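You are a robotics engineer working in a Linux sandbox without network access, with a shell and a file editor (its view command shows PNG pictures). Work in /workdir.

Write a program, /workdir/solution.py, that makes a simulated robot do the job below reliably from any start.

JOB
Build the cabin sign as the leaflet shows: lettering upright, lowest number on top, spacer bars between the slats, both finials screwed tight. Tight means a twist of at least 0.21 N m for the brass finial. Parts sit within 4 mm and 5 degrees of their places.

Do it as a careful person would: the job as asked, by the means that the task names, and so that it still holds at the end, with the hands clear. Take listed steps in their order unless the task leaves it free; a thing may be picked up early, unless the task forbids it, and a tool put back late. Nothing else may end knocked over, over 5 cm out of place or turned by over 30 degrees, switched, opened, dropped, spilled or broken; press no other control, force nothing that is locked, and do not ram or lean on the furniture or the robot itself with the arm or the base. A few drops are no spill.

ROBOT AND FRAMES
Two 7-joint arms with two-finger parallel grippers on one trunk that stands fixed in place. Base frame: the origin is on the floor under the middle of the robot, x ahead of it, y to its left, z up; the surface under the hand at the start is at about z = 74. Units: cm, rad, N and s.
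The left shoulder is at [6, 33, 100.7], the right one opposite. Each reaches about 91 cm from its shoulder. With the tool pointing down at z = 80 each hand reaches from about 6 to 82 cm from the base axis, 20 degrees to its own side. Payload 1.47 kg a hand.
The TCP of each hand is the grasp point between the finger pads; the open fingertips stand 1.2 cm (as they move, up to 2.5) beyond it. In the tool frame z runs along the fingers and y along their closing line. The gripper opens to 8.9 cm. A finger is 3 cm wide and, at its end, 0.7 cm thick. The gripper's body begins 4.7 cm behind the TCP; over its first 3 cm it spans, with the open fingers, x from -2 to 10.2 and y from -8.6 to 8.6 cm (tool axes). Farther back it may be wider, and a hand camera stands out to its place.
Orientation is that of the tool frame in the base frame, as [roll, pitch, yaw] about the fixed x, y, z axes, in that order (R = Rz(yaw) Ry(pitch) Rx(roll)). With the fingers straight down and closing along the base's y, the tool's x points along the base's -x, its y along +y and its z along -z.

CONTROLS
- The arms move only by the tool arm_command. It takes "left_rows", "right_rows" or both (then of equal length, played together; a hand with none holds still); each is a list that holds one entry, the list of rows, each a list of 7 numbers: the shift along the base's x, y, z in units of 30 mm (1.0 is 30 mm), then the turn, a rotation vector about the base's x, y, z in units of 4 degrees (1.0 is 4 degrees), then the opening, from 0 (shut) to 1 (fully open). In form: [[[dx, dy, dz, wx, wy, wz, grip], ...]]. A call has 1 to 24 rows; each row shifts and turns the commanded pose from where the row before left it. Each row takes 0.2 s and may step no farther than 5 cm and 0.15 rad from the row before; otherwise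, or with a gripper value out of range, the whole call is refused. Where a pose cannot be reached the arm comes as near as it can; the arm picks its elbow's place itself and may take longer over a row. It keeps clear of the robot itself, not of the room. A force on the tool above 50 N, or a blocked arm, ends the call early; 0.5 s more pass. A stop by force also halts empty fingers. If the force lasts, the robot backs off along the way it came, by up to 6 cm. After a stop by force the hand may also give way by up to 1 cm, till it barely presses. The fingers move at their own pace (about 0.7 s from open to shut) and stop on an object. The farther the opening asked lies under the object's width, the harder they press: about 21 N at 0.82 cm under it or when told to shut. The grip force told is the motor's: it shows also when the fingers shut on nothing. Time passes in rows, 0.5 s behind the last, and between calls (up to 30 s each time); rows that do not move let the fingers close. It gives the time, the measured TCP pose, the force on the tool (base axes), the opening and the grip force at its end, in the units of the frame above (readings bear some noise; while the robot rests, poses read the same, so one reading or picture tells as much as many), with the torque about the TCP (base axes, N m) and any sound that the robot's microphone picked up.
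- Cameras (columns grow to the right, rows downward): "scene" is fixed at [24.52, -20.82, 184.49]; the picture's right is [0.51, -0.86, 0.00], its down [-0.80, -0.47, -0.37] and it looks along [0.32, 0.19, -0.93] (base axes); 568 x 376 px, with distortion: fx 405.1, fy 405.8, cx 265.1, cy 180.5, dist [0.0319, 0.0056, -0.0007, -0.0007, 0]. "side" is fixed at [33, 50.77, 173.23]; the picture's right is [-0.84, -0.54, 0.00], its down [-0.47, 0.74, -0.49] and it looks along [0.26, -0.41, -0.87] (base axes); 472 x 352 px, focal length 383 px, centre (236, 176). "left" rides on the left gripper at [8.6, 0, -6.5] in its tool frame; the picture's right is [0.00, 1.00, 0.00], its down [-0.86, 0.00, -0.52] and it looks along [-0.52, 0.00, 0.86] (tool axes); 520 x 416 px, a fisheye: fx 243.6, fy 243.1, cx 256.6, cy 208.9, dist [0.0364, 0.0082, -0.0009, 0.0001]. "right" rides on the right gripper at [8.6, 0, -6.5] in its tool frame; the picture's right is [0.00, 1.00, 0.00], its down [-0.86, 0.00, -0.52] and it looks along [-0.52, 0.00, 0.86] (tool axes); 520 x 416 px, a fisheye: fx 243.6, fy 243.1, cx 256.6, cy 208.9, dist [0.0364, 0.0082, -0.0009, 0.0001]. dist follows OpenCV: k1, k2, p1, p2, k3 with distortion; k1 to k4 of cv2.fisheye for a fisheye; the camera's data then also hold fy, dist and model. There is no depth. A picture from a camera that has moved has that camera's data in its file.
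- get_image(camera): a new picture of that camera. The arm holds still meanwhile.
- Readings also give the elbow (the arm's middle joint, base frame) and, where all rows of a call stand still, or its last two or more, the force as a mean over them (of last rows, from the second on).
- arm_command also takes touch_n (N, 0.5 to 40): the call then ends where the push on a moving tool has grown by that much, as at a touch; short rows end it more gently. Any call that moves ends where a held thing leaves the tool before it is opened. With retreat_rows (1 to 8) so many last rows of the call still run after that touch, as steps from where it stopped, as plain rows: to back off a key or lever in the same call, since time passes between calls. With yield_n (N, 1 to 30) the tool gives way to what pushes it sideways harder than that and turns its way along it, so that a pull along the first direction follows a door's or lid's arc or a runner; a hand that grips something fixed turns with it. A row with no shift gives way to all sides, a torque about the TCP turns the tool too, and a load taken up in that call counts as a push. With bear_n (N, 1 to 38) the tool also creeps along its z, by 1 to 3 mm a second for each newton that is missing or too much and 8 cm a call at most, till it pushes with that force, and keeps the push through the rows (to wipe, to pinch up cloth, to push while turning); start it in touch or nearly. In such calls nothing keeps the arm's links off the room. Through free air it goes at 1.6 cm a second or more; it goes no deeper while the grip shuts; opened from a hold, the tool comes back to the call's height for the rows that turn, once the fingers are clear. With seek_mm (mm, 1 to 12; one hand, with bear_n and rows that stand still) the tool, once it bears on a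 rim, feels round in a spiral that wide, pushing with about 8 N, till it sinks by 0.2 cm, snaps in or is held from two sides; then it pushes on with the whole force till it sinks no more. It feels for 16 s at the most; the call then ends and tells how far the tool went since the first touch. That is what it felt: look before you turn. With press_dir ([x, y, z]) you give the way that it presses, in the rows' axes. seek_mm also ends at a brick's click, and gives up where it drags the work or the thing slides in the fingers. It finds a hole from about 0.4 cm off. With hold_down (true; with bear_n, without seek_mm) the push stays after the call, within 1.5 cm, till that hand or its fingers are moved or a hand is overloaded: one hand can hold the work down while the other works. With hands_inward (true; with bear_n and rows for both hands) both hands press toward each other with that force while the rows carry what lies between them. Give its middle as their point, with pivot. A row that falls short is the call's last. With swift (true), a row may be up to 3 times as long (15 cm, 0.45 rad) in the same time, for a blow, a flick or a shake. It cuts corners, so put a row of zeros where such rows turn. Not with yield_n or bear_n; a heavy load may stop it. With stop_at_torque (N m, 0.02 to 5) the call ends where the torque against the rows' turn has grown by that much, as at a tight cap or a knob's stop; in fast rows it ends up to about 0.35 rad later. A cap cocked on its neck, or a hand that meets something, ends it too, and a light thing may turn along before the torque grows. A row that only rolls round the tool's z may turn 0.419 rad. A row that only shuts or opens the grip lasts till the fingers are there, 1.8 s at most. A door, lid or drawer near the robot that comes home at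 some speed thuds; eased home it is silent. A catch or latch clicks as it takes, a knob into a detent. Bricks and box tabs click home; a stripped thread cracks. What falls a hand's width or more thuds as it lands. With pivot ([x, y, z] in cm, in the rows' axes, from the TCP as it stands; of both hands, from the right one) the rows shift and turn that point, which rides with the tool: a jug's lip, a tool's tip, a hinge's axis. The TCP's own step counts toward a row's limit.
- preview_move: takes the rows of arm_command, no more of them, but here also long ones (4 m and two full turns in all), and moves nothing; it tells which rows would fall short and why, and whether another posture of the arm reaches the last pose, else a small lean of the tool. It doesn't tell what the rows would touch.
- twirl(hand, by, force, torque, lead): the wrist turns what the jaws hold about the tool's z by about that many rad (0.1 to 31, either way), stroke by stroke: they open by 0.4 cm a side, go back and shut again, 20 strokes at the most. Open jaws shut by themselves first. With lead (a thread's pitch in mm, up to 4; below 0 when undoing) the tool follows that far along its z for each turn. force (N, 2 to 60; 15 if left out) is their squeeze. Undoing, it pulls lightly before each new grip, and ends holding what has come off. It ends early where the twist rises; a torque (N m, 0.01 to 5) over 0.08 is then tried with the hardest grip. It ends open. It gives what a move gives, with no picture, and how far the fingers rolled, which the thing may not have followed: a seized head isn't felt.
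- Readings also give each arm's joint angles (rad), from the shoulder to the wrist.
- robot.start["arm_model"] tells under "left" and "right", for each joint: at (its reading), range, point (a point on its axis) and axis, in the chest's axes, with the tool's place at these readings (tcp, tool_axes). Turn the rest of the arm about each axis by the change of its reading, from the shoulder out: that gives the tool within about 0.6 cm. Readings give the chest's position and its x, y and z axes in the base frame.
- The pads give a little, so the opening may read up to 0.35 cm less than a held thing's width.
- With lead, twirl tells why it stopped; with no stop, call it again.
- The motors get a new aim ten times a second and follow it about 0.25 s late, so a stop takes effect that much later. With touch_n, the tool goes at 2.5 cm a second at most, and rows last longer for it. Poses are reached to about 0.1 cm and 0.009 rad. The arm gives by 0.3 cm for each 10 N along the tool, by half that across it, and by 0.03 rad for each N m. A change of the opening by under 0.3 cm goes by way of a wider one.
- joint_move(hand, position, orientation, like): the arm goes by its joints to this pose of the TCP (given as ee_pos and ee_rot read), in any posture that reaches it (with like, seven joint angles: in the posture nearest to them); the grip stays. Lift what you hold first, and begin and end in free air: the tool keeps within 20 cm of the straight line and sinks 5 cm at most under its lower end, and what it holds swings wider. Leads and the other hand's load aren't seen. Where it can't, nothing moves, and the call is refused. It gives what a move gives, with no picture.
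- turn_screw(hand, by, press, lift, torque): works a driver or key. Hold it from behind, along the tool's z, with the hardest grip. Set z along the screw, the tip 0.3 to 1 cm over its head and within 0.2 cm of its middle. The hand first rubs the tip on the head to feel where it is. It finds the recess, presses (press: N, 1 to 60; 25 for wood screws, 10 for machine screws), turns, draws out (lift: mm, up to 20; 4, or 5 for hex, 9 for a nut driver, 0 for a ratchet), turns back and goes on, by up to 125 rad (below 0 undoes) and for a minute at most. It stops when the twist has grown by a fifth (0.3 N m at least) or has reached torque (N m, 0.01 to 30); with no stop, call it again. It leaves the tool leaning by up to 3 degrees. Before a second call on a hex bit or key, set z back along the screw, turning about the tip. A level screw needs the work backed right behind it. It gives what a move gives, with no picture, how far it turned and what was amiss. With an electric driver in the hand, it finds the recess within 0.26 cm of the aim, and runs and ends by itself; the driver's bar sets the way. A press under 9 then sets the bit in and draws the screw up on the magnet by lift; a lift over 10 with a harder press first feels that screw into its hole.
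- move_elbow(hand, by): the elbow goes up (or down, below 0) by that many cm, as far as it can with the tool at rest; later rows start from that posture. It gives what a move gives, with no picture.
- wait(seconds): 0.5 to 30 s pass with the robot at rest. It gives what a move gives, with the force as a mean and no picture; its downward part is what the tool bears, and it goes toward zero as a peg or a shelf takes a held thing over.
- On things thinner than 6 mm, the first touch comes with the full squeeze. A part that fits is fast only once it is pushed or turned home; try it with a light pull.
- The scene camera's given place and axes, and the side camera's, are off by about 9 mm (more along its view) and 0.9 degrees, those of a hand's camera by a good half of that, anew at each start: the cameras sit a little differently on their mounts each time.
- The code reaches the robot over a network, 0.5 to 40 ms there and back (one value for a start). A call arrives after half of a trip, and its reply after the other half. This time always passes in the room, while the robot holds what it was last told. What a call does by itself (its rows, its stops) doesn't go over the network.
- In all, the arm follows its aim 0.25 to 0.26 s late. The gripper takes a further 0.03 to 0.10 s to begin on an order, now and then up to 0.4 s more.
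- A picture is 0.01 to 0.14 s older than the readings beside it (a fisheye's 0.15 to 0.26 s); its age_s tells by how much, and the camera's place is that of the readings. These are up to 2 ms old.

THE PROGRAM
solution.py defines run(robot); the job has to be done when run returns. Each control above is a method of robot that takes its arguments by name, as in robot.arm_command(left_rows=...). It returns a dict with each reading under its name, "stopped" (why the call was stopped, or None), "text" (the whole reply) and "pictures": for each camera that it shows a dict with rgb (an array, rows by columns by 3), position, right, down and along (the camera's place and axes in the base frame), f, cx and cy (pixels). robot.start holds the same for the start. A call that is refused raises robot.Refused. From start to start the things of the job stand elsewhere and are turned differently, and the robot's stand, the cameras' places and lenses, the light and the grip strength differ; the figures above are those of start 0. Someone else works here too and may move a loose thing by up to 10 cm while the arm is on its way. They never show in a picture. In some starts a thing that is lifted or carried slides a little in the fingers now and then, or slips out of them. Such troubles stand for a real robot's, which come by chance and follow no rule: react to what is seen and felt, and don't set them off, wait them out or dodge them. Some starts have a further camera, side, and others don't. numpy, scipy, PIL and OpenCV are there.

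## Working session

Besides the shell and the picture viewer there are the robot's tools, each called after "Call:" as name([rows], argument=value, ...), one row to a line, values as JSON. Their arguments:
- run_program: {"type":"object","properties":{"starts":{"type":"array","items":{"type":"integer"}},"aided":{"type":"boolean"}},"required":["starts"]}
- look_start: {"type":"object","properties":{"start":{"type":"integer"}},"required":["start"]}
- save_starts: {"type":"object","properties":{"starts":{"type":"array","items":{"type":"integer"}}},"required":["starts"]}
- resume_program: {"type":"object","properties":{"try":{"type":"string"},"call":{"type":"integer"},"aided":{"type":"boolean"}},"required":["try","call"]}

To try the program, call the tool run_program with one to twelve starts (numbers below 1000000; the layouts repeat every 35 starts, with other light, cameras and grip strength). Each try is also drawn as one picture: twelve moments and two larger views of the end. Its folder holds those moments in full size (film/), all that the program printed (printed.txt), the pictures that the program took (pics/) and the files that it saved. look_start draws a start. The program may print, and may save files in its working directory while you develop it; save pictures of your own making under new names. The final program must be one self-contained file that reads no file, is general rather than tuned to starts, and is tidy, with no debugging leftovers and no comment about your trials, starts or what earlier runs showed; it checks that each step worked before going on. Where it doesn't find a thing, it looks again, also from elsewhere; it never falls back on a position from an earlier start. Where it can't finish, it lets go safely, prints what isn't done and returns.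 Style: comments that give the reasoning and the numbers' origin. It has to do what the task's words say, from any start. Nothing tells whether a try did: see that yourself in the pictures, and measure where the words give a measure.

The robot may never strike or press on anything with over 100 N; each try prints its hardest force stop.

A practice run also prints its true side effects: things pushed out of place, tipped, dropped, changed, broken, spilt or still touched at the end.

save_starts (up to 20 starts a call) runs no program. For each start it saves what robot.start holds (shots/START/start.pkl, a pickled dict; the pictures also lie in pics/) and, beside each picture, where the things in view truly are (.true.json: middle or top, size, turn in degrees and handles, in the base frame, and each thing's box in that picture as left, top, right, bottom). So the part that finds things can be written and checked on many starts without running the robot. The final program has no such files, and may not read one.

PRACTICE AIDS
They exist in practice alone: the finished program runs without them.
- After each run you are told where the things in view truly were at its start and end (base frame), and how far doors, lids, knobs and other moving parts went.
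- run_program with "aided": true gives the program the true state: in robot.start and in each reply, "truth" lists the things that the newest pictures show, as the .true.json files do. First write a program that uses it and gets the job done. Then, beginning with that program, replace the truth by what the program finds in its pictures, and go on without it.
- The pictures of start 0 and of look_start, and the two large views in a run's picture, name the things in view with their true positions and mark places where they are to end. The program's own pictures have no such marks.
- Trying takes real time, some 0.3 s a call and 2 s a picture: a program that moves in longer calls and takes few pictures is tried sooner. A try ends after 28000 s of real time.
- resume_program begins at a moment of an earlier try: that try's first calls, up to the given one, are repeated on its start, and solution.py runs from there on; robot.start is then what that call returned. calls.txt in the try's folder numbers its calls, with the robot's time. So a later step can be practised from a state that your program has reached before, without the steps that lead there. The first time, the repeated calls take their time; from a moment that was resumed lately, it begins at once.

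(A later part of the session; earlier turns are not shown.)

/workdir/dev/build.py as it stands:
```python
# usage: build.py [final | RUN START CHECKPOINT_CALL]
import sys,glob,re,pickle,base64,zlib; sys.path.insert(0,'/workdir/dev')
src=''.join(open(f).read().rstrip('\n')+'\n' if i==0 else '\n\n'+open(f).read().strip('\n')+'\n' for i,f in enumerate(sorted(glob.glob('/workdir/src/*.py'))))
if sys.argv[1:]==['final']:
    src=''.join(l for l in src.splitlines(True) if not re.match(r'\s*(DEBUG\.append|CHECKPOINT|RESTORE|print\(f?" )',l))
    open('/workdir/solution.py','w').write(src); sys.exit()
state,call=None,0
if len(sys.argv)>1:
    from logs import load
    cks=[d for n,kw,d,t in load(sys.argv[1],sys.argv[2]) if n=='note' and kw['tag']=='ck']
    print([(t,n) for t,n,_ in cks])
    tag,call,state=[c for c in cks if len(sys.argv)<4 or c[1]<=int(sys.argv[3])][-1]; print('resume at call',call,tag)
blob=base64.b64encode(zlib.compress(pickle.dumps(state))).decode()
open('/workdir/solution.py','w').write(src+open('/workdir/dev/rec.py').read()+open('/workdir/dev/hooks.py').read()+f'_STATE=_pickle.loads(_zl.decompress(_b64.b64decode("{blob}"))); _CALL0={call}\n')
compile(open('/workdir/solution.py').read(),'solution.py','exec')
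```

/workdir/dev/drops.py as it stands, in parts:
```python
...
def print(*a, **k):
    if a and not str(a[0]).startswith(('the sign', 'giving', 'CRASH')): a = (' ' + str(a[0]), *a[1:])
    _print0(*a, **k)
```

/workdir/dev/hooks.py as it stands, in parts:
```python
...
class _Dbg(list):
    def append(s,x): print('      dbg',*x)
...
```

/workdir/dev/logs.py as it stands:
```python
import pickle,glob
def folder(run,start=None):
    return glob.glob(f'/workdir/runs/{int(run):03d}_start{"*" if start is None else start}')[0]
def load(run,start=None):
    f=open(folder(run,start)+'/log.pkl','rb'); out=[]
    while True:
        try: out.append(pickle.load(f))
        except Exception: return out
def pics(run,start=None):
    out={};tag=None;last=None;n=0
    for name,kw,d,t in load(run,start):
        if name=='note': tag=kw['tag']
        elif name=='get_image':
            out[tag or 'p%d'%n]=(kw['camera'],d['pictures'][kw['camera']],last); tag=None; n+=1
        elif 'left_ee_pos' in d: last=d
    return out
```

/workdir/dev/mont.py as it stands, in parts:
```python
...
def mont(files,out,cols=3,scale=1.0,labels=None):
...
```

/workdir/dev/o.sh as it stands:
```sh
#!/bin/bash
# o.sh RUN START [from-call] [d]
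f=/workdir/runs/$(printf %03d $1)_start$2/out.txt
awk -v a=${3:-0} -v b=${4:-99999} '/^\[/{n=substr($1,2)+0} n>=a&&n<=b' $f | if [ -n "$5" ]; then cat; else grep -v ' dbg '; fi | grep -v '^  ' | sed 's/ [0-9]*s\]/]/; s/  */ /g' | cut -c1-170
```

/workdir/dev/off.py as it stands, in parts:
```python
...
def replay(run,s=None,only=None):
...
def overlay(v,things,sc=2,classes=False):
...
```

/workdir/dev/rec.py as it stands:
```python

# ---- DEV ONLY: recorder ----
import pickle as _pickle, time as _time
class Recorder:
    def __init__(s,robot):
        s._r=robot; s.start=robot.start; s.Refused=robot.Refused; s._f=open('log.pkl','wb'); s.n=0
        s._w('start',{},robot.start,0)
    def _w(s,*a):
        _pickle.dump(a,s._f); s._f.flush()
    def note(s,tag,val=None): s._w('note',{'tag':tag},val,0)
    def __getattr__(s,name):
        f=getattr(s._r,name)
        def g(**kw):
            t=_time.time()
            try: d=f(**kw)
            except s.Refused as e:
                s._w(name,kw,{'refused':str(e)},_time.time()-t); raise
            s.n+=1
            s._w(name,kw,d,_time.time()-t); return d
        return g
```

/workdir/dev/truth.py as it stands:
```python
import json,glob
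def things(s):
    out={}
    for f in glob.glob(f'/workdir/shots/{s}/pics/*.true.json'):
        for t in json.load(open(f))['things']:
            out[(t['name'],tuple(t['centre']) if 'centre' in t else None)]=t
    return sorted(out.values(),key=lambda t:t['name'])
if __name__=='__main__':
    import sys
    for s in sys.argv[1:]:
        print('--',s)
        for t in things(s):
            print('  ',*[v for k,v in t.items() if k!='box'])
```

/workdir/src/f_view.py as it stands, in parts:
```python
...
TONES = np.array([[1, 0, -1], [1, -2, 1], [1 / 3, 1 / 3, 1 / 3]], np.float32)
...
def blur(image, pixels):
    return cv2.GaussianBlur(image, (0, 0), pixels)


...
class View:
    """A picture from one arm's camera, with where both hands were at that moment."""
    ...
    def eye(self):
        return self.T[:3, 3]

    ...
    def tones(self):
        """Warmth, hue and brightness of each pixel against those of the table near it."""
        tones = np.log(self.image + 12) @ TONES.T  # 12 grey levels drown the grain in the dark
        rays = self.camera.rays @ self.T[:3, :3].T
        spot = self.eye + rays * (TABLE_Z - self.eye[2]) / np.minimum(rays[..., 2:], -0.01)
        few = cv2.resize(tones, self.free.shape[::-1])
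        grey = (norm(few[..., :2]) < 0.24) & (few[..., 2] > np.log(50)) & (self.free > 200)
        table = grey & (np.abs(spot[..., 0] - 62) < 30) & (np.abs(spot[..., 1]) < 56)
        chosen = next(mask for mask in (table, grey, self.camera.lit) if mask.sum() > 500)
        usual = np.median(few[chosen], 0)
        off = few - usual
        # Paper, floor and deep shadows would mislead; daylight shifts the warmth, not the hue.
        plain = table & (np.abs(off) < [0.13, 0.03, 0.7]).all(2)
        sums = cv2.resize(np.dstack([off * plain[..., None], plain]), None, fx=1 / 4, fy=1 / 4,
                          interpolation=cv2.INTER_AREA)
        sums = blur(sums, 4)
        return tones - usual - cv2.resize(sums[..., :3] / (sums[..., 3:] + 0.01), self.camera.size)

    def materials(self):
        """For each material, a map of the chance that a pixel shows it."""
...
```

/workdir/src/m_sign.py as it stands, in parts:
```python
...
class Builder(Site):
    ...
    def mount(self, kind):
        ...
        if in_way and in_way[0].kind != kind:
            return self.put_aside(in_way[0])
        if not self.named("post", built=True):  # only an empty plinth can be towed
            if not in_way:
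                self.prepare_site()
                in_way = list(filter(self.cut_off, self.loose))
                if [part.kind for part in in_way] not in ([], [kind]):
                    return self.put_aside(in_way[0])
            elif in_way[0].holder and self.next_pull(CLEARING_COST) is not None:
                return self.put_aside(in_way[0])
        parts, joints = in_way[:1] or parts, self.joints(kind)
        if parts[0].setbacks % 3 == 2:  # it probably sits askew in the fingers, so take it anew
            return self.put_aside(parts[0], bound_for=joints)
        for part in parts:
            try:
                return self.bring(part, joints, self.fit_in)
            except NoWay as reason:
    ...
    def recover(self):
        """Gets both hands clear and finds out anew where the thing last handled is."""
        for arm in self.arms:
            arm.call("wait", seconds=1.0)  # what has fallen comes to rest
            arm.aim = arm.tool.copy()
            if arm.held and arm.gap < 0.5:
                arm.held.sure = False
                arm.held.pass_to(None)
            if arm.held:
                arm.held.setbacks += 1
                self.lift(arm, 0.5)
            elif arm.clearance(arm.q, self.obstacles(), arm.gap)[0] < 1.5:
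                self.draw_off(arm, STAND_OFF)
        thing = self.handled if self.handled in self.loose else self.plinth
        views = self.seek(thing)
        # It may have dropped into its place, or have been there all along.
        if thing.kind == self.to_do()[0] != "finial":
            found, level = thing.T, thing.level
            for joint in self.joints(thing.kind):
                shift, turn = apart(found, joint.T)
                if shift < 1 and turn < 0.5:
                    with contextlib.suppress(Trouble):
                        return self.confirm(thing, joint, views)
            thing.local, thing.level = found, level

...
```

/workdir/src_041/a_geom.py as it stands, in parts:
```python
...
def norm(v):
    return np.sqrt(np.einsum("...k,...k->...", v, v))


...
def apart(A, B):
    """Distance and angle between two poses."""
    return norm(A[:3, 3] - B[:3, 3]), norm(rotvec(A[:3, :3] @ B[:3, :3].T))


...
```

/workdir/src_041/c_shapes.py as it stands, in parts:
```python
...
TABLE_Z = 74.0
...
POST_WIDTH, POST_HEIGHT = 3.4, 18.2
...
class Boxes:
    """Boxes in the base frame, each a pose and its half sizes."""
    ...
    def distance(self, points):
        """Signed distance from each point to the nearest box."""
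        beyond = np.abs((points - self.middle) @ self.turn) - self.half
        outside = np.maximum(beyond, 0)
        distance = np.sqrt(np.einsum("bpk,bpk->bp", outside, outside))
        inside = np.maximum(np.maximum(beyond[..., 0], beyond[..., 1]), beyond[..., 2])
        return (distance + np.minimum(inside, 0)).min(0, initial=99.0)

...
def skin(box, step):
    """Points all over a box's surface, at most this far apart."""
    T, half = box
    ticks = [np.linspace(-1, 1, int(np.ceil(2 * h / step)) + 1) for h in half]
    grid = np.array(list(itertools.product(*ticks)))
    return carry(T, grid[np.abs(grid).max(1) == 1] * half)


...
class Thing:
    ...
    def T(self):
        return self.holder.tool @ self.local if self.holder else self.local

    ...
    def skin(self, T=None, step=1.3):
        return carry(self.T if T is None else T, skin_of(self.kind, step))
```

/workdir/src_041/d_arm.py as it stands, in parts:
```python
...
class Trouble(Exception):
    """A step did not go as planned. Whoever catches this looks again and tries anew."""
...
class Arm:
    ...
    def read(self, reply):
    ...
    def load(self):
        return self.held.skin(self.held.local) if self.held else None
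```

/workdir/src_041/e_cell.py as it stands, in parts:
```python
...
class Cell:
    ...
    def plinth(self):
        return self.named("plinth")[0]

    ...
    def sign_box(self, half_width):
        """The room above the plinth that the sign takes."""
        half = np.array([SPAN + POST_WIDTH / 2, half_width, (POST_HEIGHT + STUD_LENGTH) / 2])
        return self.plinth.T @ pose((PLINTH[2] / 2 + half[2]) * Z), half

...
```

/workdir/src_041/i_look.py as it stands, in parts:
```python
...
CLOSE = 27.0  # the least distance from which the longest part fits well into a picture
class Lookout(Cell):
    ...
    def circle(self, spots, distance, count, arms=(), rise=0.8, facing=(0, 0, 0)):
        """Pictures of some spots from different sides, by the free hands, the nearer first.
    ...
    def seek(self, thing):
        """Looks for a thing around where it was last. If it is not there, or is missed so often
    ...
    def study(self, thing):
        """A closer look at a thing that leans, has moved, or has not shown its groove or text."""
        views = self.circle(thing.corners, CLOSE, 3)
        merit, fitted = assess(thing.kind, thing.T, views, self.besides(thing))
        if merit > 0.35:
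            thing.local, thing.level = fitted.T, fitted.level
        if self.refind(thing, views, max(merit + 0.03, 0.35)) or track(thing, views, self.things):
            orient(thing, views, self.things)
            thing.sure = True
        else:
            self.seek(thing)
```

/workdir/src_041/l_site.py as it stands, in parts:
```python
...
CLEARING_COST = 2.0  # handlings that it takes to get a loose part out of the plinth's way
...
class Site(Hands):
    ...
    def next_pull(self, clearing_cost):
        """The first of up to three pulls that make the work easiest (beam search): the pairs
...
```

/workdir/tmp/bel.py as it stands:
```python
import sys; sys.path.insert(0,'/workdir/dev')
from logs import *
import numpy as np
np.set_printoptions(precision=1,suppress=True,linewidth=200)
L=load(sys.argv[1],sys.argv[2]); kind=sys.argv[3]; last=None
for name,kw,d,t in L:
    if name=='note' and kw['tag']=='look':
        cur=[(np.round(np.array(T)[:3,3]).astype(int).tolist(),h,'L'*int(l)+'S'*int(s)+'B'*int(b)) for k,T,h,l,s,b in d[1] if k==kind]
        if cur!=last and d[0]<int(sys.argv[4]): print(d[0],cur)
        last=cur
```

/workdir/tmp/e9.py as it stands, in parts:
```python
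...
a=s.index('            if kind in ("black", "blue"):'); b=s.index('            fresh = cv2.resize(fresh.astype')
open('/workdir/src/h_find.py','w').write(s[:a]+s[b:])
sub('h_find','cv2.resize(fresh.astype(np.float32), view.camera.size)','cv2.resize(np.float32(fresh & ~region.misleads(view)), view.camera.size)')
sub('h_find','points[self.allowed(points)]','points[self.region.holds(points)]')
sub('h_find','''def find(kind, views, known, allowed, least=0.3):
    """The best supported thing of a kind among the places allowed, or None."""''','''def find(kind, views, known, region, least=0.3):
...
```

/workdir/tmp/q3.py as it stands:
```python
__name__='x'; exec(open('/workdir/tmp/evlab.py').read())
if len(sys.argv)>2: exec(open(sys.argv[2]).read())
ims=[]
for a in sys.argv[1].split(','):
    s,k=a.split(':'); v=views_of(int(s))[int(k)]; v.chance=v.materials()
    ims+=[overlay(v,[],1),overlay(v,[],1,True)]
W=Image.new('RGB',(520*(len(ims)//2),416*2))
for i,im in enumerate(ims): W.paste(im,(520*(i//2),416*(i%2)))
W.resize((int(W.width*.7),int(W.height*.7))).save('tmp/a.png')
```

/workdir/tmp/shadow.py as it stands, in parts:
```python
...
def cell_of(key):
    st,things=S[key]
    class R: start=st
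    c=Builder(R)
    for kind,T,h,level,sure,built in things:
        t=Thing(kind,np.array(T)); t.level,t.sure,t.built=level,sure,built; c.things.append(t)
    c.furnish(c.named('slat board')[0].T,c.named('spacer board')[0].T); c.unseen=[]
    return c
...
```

View /workdir/tmp/a.png

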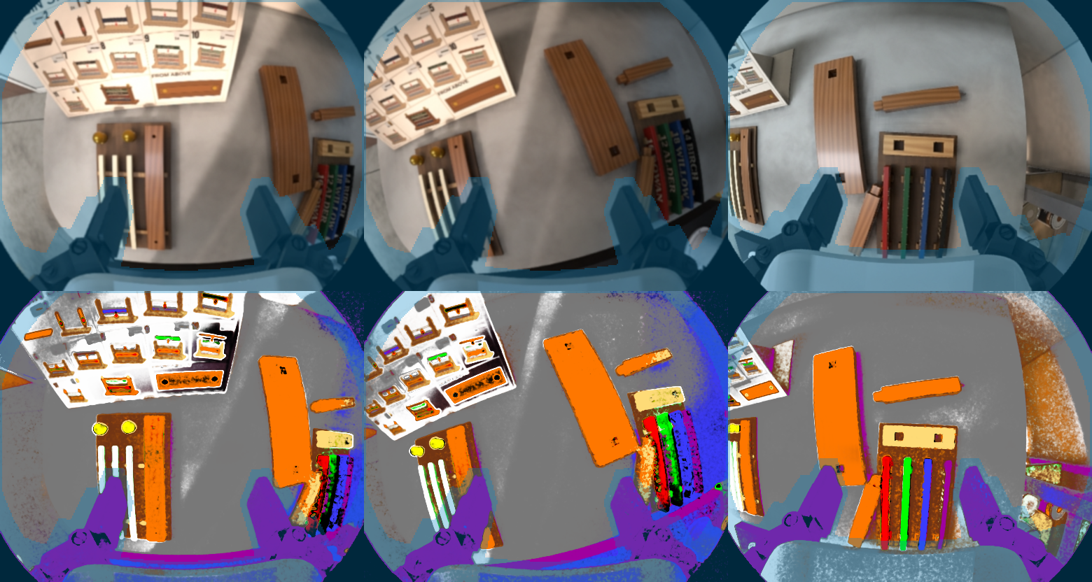

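```bash
cd /workdir && export OMP_NUM_THREADS=1 && cat > tmp/vA.py <<'E'
def tones(self):
    tones = np.log(self.image + 12) @ TONES.T
    rays = self.camera.rays @ self.T[:3, :3].T
    spot = self.eye + rays * (TABLE_Z - self.eye[2]) / np.minimum(rays[..., 2:], -0.01)
    few = cv2.resize(tones, self.free.shape[::-1])
    clear = (few[..., 2] > np.log(50)) & (self.free > 200)
    grey = clear & (norm(few[..., :2]) < 0.24)
    table = clear & (np.abs(spot[..., 0] - 62) < 30) & (np.abs(spot[..., 1]) < 56)
    chosen = next(mask for mask in (table & grey, grey, self.camera.lit) if mask.sum() > 500)
    usual = np.median(few[chosen], 0)
    off = few - usual
    warmth, hue, light = np.moveaxis(off, 2, 0)
    plain = (table & (np.abs(hue - 0.15 * warmth) < 0.03) & (np.abs(light) < 0.7)
             & (warmth > -0.3) & (warmth < np.where(light > -0.25, 0.28, 0.13)))
    sums = cv2.resize(np.dstack([off * plain[..., None], plain]), None, fx=1 / 4, fy=1 / 4,
                      interpolation=cv2.INTER_AREA)
    sums = blur(sums, 4)
    return tones - usual - cv2.resize(sums[..., :3] / (sums[..., 3:] + 0.01), self.camera.size)
View.tones=tones
E
sed 's/(np.abs(spot\[..., 0\] - 62) < 30) & (np.abs(spot\[..., 1\]) < 56)/(np.abs(spot[..., 0] - 60) < 32) \& (np.abs(spot[..., 1]) < 62)/' tmp/vA.py > tmp/vB.py
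python tmp/evlab.py A tmp/vA.py; python tmp/evlab.py B tmp/vB.py; grep -n "TABLE_FRONT\|TABLE_BACK\|TABLE_HALF" src/c_shapes.py src/e_cell.py | head -5; python - <<'E'
import pickle,numpy as np
S=pickle.load(open('/workdir/tmp/states.pkl','rb')); print(type(S), type(next(iter(S.values()))))
E
cat tmp/shadow.py | head -20
```

```text
table        table  mean 0.961 74:0.66 2015:0.80 109:0.93 151:0.93 1076:0.94 55:0.94
slat board   board  mean 0.797 60:0.67 37:0.68 2016:0.69 39:0.70 2013:0.70 2019:0.71
slat board   pine   mean 0.920 2019:0.85 2013:0.86 1084:0.88 109:0.88 82:0.88 156:0.90
spacer board board  mean 0.874 60:0.79 2015:0.81 2011:0.81 50:0.83 77:0.83 110:0.84
spacer board pine   mean 0.870 144:0.61 37:0.65 2012:0.67 2016:0.70 151:0.71 1067:0.72
plinth       wood   mean 0.918 162:0.81 1075:0.84 47:0.87 60:0.87 82:0.88 67:0.88
red          red    mean 0.820 74:0.62 37:0.70 2016:0.73 2013:0.74 109:0.75 2015:0.75
green        green  mean 0.803 74:0.69 2015:0.71 109:0.73 2016:0.73 2009:0.73 84:0.74
blue         blue   mean 0.833 2019:0.75 109:0.75 144:0.78 53:0.78 39:0.79 110:0.79
finial       brass  mean 0.962 60:0.86 1084:0.87 1073:0.87 1084:0.87 60:0.88 74:0.89
spacer       cream  mean 0.881 1067:0.63 49:0.66 2015:0.68 49:0.68 60:0.68 1084:0.68
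rail         wood   mean 0.959 118:0.88 1075:0.88 60:0.88 1084:0.90 62:0.91 56:0.91
post         wood   mean 0.913 1084:0.59 2015:0.62 1075:0.66 2020:0.66 60:0.69 146:0.70
black        black  mean 0.680 2018:0.57 1080:0.57 1081:0.58 1073:0.58 93:0.59 2019:0.60
table        table  mean 0.961 74:0.66 2015:0.82 151:0.93 1076:0.94 109:0.94 60:0.95
slat board   board  mean 0.797 60:0.67 37:0.69 2016:0.69 39:0.70 2013:0.70 2019:0.71
slat board   pine   mean 0.920 2019:0.85 2013:0.86 1084:0.88 109:0.88 82:0.88 156:0.90
spacer board board  mean 0.874 60:0.78 2011:0.81 2015:0.81 50:0.82 77:0.83 85:0.84
spacer board pine   mean 0.871 144:0.60 37:0.65 2012:0.66 2016:0.69 151:0.71 1067:0.72
plinth       wood   mean 0.918 162:0.81 1075:0.83 47:0.87 67:0.88 82:0.88 60:0.88
red          red    mean 0.820 74:0.64 37:0.69 2016:0.73 2013:0.74 109:0.75 1084:0.77
green        green  mean 0.804 74:0.72 109:0.73 2016:0.73 2009:0.74 84:0.74 41:0.75
blue         blue   mean 0.833 2019:0.75 109:0.76 53:0.78 144:0.78 39:0.78 110:0.79
finial       brass  mean 0.962 60:0.86 1084:0.86 1073:0.86 1084:0.87 60:0.88 1073:0.89
spacer       cream  mean 0.881 1067:0.63 2015:0.67 1084:0.68 49:0.68 103:0.70 60:0.70
rail         wood   mean 0.958 118:0.87 1075:0.88 60:0.89 47:0.90 1084:0.90 62:0.91
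post         wood   mean 0.914 1084:0.59 1075:0.67 2020:0.68 60:0.69 2001:0.70 146:0.70
black        black  mean 0.680 2018:0.57 1080:0.57 1073:0.58 1081:0.58 93:0.59 2015:0.59
src/e_cell.py:7:TABLE_FRONT, TABLE_BACK, TABLE_HALF_WIDTH = -20.0, 58.0, 59.0
src/e_cell.py:8:FURNITURE = [((TABLE_FRONT - 4, -63, TABLE_Z - 6), (62, 63, TABLE_Z)),  # table top
src/e_cell.py:64:        return self.middle[0] + TABLE_FRONT
<class 'dict'> <class 'tuple'>
exec(open('/workdir/dev/off.py').read())
S=pickle.load(open('/workdir/tmp/states.pkl','rb'))
def cell_of(key):
    st,things=S[key]
    class R: start=st
    c=Builder(R)
    for kind,T,h,level,sure,built in things:
        t=Thing(kind,np.array(T)); t.level,t.sure,t.built=level,sure,built; c.things.append(t)
    c.furnish(c.named('slat board')[0].T,c.named('spacer board')[0].T); c.unseen=[]
    return c
if __name__=='__main__':
  for key in sorted(S,key=lambda k:int(k[1])%35)[int(sys.argv[1])::2]:
    c=cell_of(key); t0=time.time(); out=[]
    for p in c.loose:
        costs=dict.fromkeys(c.arms,holds_of(p.kind).cost)
        if not c.beginning(p,costs,[c.sign_box(POST_WIDTH/2)]):
            out.append((p.kind,p.T[:2,3].round(),'SHADOW' if c.beginning(p,costs) else 'never'))
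    print(int(key[1])%35,key,round(time.time()-t0),'plinth',c.plinth.T[:2,3].round(),*out,flush=True)
```

```bash
cd /workdir && export OMP_NUM_THREADS=1 && sed 's/hue - 0.15 \* warmth/hue - 0.07 * warmth/' tmp/vB.py > tmp/vC.py; sed 's/np.where(light > -0.25, 0.28, 0.13)/0.13/' tmp/vC.py > tmp/vD.py;  python tmp/evlab.py C tmp/vC.py | grep "table\|wood\|cream\|board  "; python tmp/evlab.py D tmp/vD.py | grep "table\|wood\|cream\|board  "; python tmp/q3.py 2015:2,2015:3,2015:8,74:2 tmp/vC.py
```

```text
table        table  mean 0.961 74:0.67 2015:0.82 151:0.93 1076:0.94 109:0.94 60:0.95
slat board   board  mean 0.797 60:0.67 37:0.69 2016:0.69 39:0.70 2013:0.70 2019:0.72
slat board   pine   mean 0.920 2019:0.86 2013:0.86 1084:0.88 109:0.88 82:0.88 156:0.90
spacer board board  mean 0.876 60:0.79 2011:0.82 2015:0.82 50:0.83 77:0.84 110:0.84
plinth       wood   mean 0.933 162:0.82 1075:0.88 1084:0.89 60:0.89 67:0.89 57:0.90
spacer       cream  mean 0.879 1067:0.64 2015:0.67 1084:0.68 49:0.69 103:0.69 60:0.70
rail         wood   mean 0.962 1075:0.89 47:0.90 62:0.91 1084:0.91 60:0.91 74:0.92
post         wood   mean 0.916 1084:0.60 1075:0.67 2020:0.68 60:0.69 146:0.70 2001:0.70
table        table  mean 0.960 74:0.65 2015:0.82 151:0.93 109:0.94 1076:0.94 2006:0.95
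slat board   board  mean 0.797 60:0.67 37:0.69 2016:0.69 39:0.70 2013:0.70 2019:0.72
slat board   pine   mean 0.920 2019:0.85 2013:0.86 1084:0.88 109:0.88 82:0.88 156:0.90
spacer board board  mean 0.879 60:0.79 2015:0.82 2011:0.83 50:0.83 77:0.84 85:0.85
plinth       wood   mean 0.936 162:0.88 1075:0.89 1084:0.89 60:0.90 67:0.90 161:0.90
spacer       cream  mean 0.878 1067:0.61 2015:0.67 1084:0.68 1067:0.68 60:0.69 60:0.69
rail         wood   mean 0.965 1075:0.90 47:0.91 1084:0.91 62:0.92 74:0.92 60:0.92
post         wood   mean 0.918 1084:0.61 1075:0.67 2020:0.68 60:0.69 2001:0.70 76:0.72
```

View /workdir/tmp/a.png

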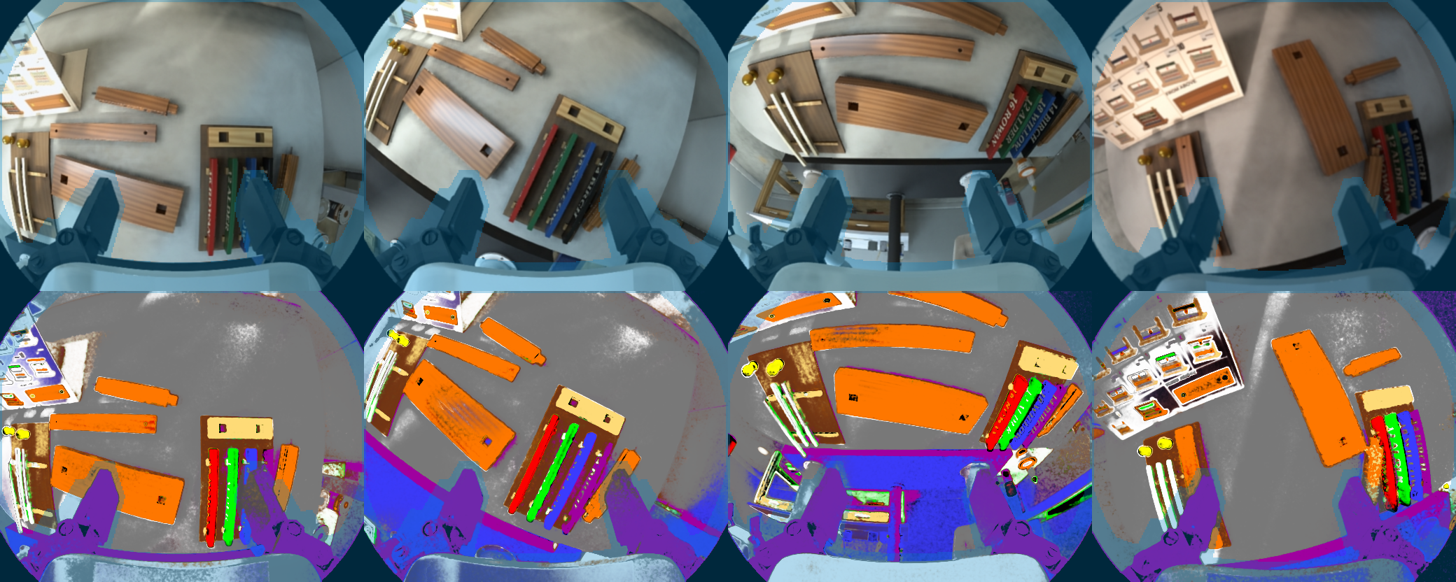

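```bash
cd /workdir && export OMP_NUM_THREADS=1 && sed -i 's/- 60) < 32/- 62) < 30/' tmp/vC.py tmp/vD.py && cat > tmp/q5.py <<'E'
exec(open('/workdir/dev/off.py').read())
c,views,tr=replay(42,2015,only=range(8,45))
views=sorted(views,key=lambda v:v.eye[1])[:3]
rows=[[overlay(v,[],1) for v in views]]
for f in 'CD':
    exec(open(f'/workdir/tmp/v{f}.py').read())
    for v in views: v.chance=v.materials()
    rows.append([overlay(v,[],1,True) for v in views])
mont(sum(rows,[]),'tmp/a.png',3,.6)
E
python tmp/q5.py
```

```text
(no output)
```

View /workdir/tmp/a.png

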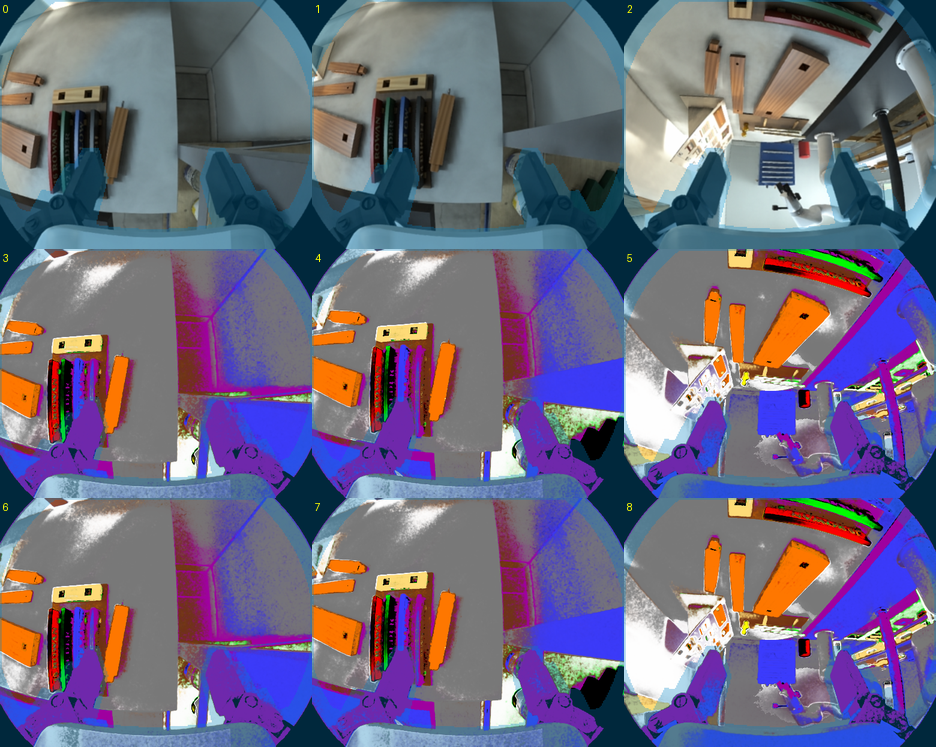

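```bash
cd /workdir && export OMP_NUM_THREADS=1 && cp -r src src_042 && python - <<'E'
import sys; sys.path.insert(0,'dev'); from ed import *
sub('f_view','''        grey = (norm(few[..., :2]) < 0.24) & (few[..., 2] > np.log(50)) & (self.free > 200)
        table = grey & (np.abs(spot[..., 0] - 62) < 30) & (np.abs(spot[..., 1]) < 56)
        chosen = next(mask for mask in (table, grey, self.camera.lit) if mask.sum() > 500)
        usual = np.median(few[chosen], 0)
        off = few - usual
        # Paper, floor and deep shadows would mislead; daylight shifts the warmth, not the hue.
        plain = table & (np.abs(off) < [0.13, 0.03, 0.7]).all(2)
''','''        clear = (few[..., 2] > np.log(50)) & (self.free > 200)
        grey = clear & (norm(few[..., :2]) < 0.24)
        table = clear & (np.abs(spot[..., 0] - 62) < 30) & (np.abs(spot[..., 1]) < 62)
        chosen = next(mask for mask in (table & grey, grey, self.camera.lit) if mask.sum() > 500)
        usual = np.median(few[chosen], 0)
        off = few - usual
        # Paper, floor and deep shadows would mislead. Where daylight takes over from the lamps,
        # the warmth falls by up to 0.25, and the hue hardly at all.
        warmth, hue, light = np.moveaxis(off, 2, 0)
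        plain = (table & (-0.3 < warmth) & (warmth < 0.13) & (np.abs(light) < 0.7)
                 & (np.abs(hue - 0.07 * warmth) < 0.03))
''')
E
dev/o.sh 42 2011 100 119 d | grep -v "track\|\->" 2>/dev/null| cut -c1-190; python tmp/bel.py 42 2011 post 120 | tail -12; python - <<'E'
import sys; sys.path.insert(0,'/workdir/dev')
from truth import things
for t in things(16): print(t['name'],t['centre'],t.get('tilt'))
E
```

```text
[102] dbg post [ 0.3 0.12 0.11 0.14 0.13 0.15 0.14 0.08 0.03 0.06 0.05 -0. -0.06 0.43 0.33 0.36 0.33 0.44 0.31 -0.04 0.01 0.03 0.04 0.09 0.05 0.37 0.44 0.29 0.46 0.46 0.7
[102] dbg groove [-0.04 0. 0. -0.03] [0.26 0. 0. 1.5 ] tenon 0.8
[102] review post [ 52.6 -40.59 75.7 ] True lost
[119] dbg groove [ 0. 0. -0.07 -0.04] [0.09 0. 1.12 0.4 ] tenon 0.21
[119] off [-0.03 0.06 2.2 ] turn [ 0.11 -0.31 90.04] hold [4.27 0. 4.12] mouths [51.57 5.8 ]
4 []
38 [([53, -43, 79], None, ''), ([77, 20, 78], None, '')]
107 [([53, -43, 79], None, ''), ([53, -41, 76], None, 'L')]
117 [([53, -43, 79], None, ''), ([4, 0, 4], 'left', '')]
black name slat [52.3, -29.6, 76.6] 0
blue name slat [52.3, -25.0, 76.6] 0
brass finial [68.8, 44.5, 76.9] 0
brass finial [67.5, 38.7, 76.9] 0
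green name slat [52.3, -20.4, 76.6] 0
grooved post [52.6, -40.6, 75.7] 90
grooved post [53.0, -43.2, 79.1] 90
red name slat [52.3, -15.8, 76.6] 0
sign plinth [64.6, 5.5, 75.8] 0
slat board [55.8, -22.7, 75.5] 0
spacer bar [52.3, 45.5, 76.2] 0
spacer bar [52.3, 41.9, 76.2] 0
spacer bar [52.3, 38.3, 76.2] 0
spacer board [55.8, 38.3, 74.8] 0
top rail [51.9, 22.8, 75.1] 3
```

```bash
cd /workdir && export OMP_NUM_THREADS=1 && python tmp/q3.py 2011:2,2011:9,2011:11
```

```text
(no output)
```

View /workdir/tmp/a.png

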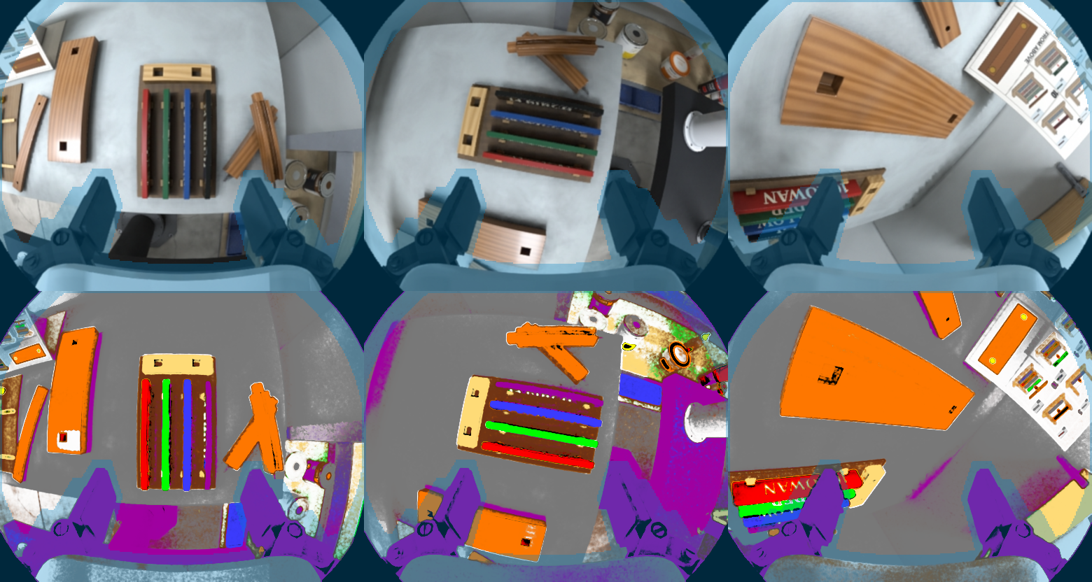

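```bash
cd /workdir && export OMP_NUM_THREADS=1 && python - <<'E'
import sys; sys.path.insert(0,'dev'); from ed import *
sub('m_sign','elif in_way[0].holder and self.next_pull(CLEARING_COST) is not None:','elif self.next_pull(CLEARING_COST) is not None:')
sub('i_look','''        views = self.circle(thing.corners, CLOSE, 3)
        merit, fitted''','''        before, views = thing.T, self.circle(thing.corners, CLOSE, 3)
        merit, fitted''')
sub('i_look','''        else:
            self.seek(thing)
''','''        else:
            self.seek(thing)
        if apart(before, thing.T)[0] > 5:  # other things may lie on it there, or be due first
            raise Trouble(f"the {thing} is not where it was")
''')
E
cat > tmp/q6.py <<'E'
__name__='x'; exec(open('/workdir/tmp/shadow.py').read())
seen=set()
for key in sorted(S,key=lambda k:int(k[1])%35):
    if int(key[1])%35 in seen: continue
    seen.add(int(key[1])%35); c=cell_of(key); site=Boxes([c.sign_box(POST_WIDTH)])
    w=[p for p in c.loose if site.distance(p.skin()).min()<0]
    if any(p.kind=='post' for p in w): print(int(key[1])%35,[p.kind for p in w],c.plinth.T[:2,3],c.next_pull(CLEARING_COST) is not None)
print(len(seen))
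E
python tmp/q6.py & python dev/surv.py 42:2011 42:2012 42:2013 42:2016 42:2019 41:1084 38:1075 2>&1 | cut -c1-250; wait
```

```text
35
42:2011 20 (post leans; tilt 90) rail[ 0.04  0.11 -0.49]LS
42:2012 18 (post leans; tilt 88) (post leans; tilt 88)
42:2013 19 (post leans; tilt 90)
42:2016 25 (post leans; tilt 93)
42:2019 20 (post leans; tilt 90)
41:1084 23 black[-0.04 -0.23 -0.46]
38:1075 23 (rail leans; tilt 22)
```

```bash
cd /workdir && python dev/build.py && python tmp/lint.py | tail -8; cp -r src src_043
```

```text
undefined mount reason
undefined build trouble
undefined run trouble
undefined __getattr__ e
unused local print k
unused local append s
undefined run e
['        self.grooves = np.zeros(4)  # what earlier pictures said for each face of a post', '    """A step did not go as planned. Whoever catches this looks again and tries anew."""', '        T, starts, ends = self.skeleton(self.q if q is None else q)', '        for a, b, r in zip(starts[0], ends[0], 0.9 * self.LINK_RADII):', '        for T, starts, ends in zip(*self.skeleton(postures)):', '            links = (starts + share * (ends - starts)).reshape(-1, 3)', '    DEBUG.append((kind, np.round([m for m, _ in tried], 2)))', '        DEBUG.append(("groove", darker, seen, "tenon", round(sense, 2)))', '        DEBUG.append(("text", sense))', '    DEBUG.append(("track", thing.kind, np.round([best[0], *best[2:]], 2)))', '    DEBUG.append(("   ->", np.round([best[0], *best[2:]], 2), np.round(apart(before, best[1]), 3)))', '        for earlier in thing.laid_at:  # if it has to be moved again, that spot was no good', '            cost += 2 * (norm(spots - earlier) < 6)', '            DEBUG.append(("pull", round(totals.min(), 2), round(best[0], 2), *ends[0, :, :2]))', 'DEBUG=_Dbg()']
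```

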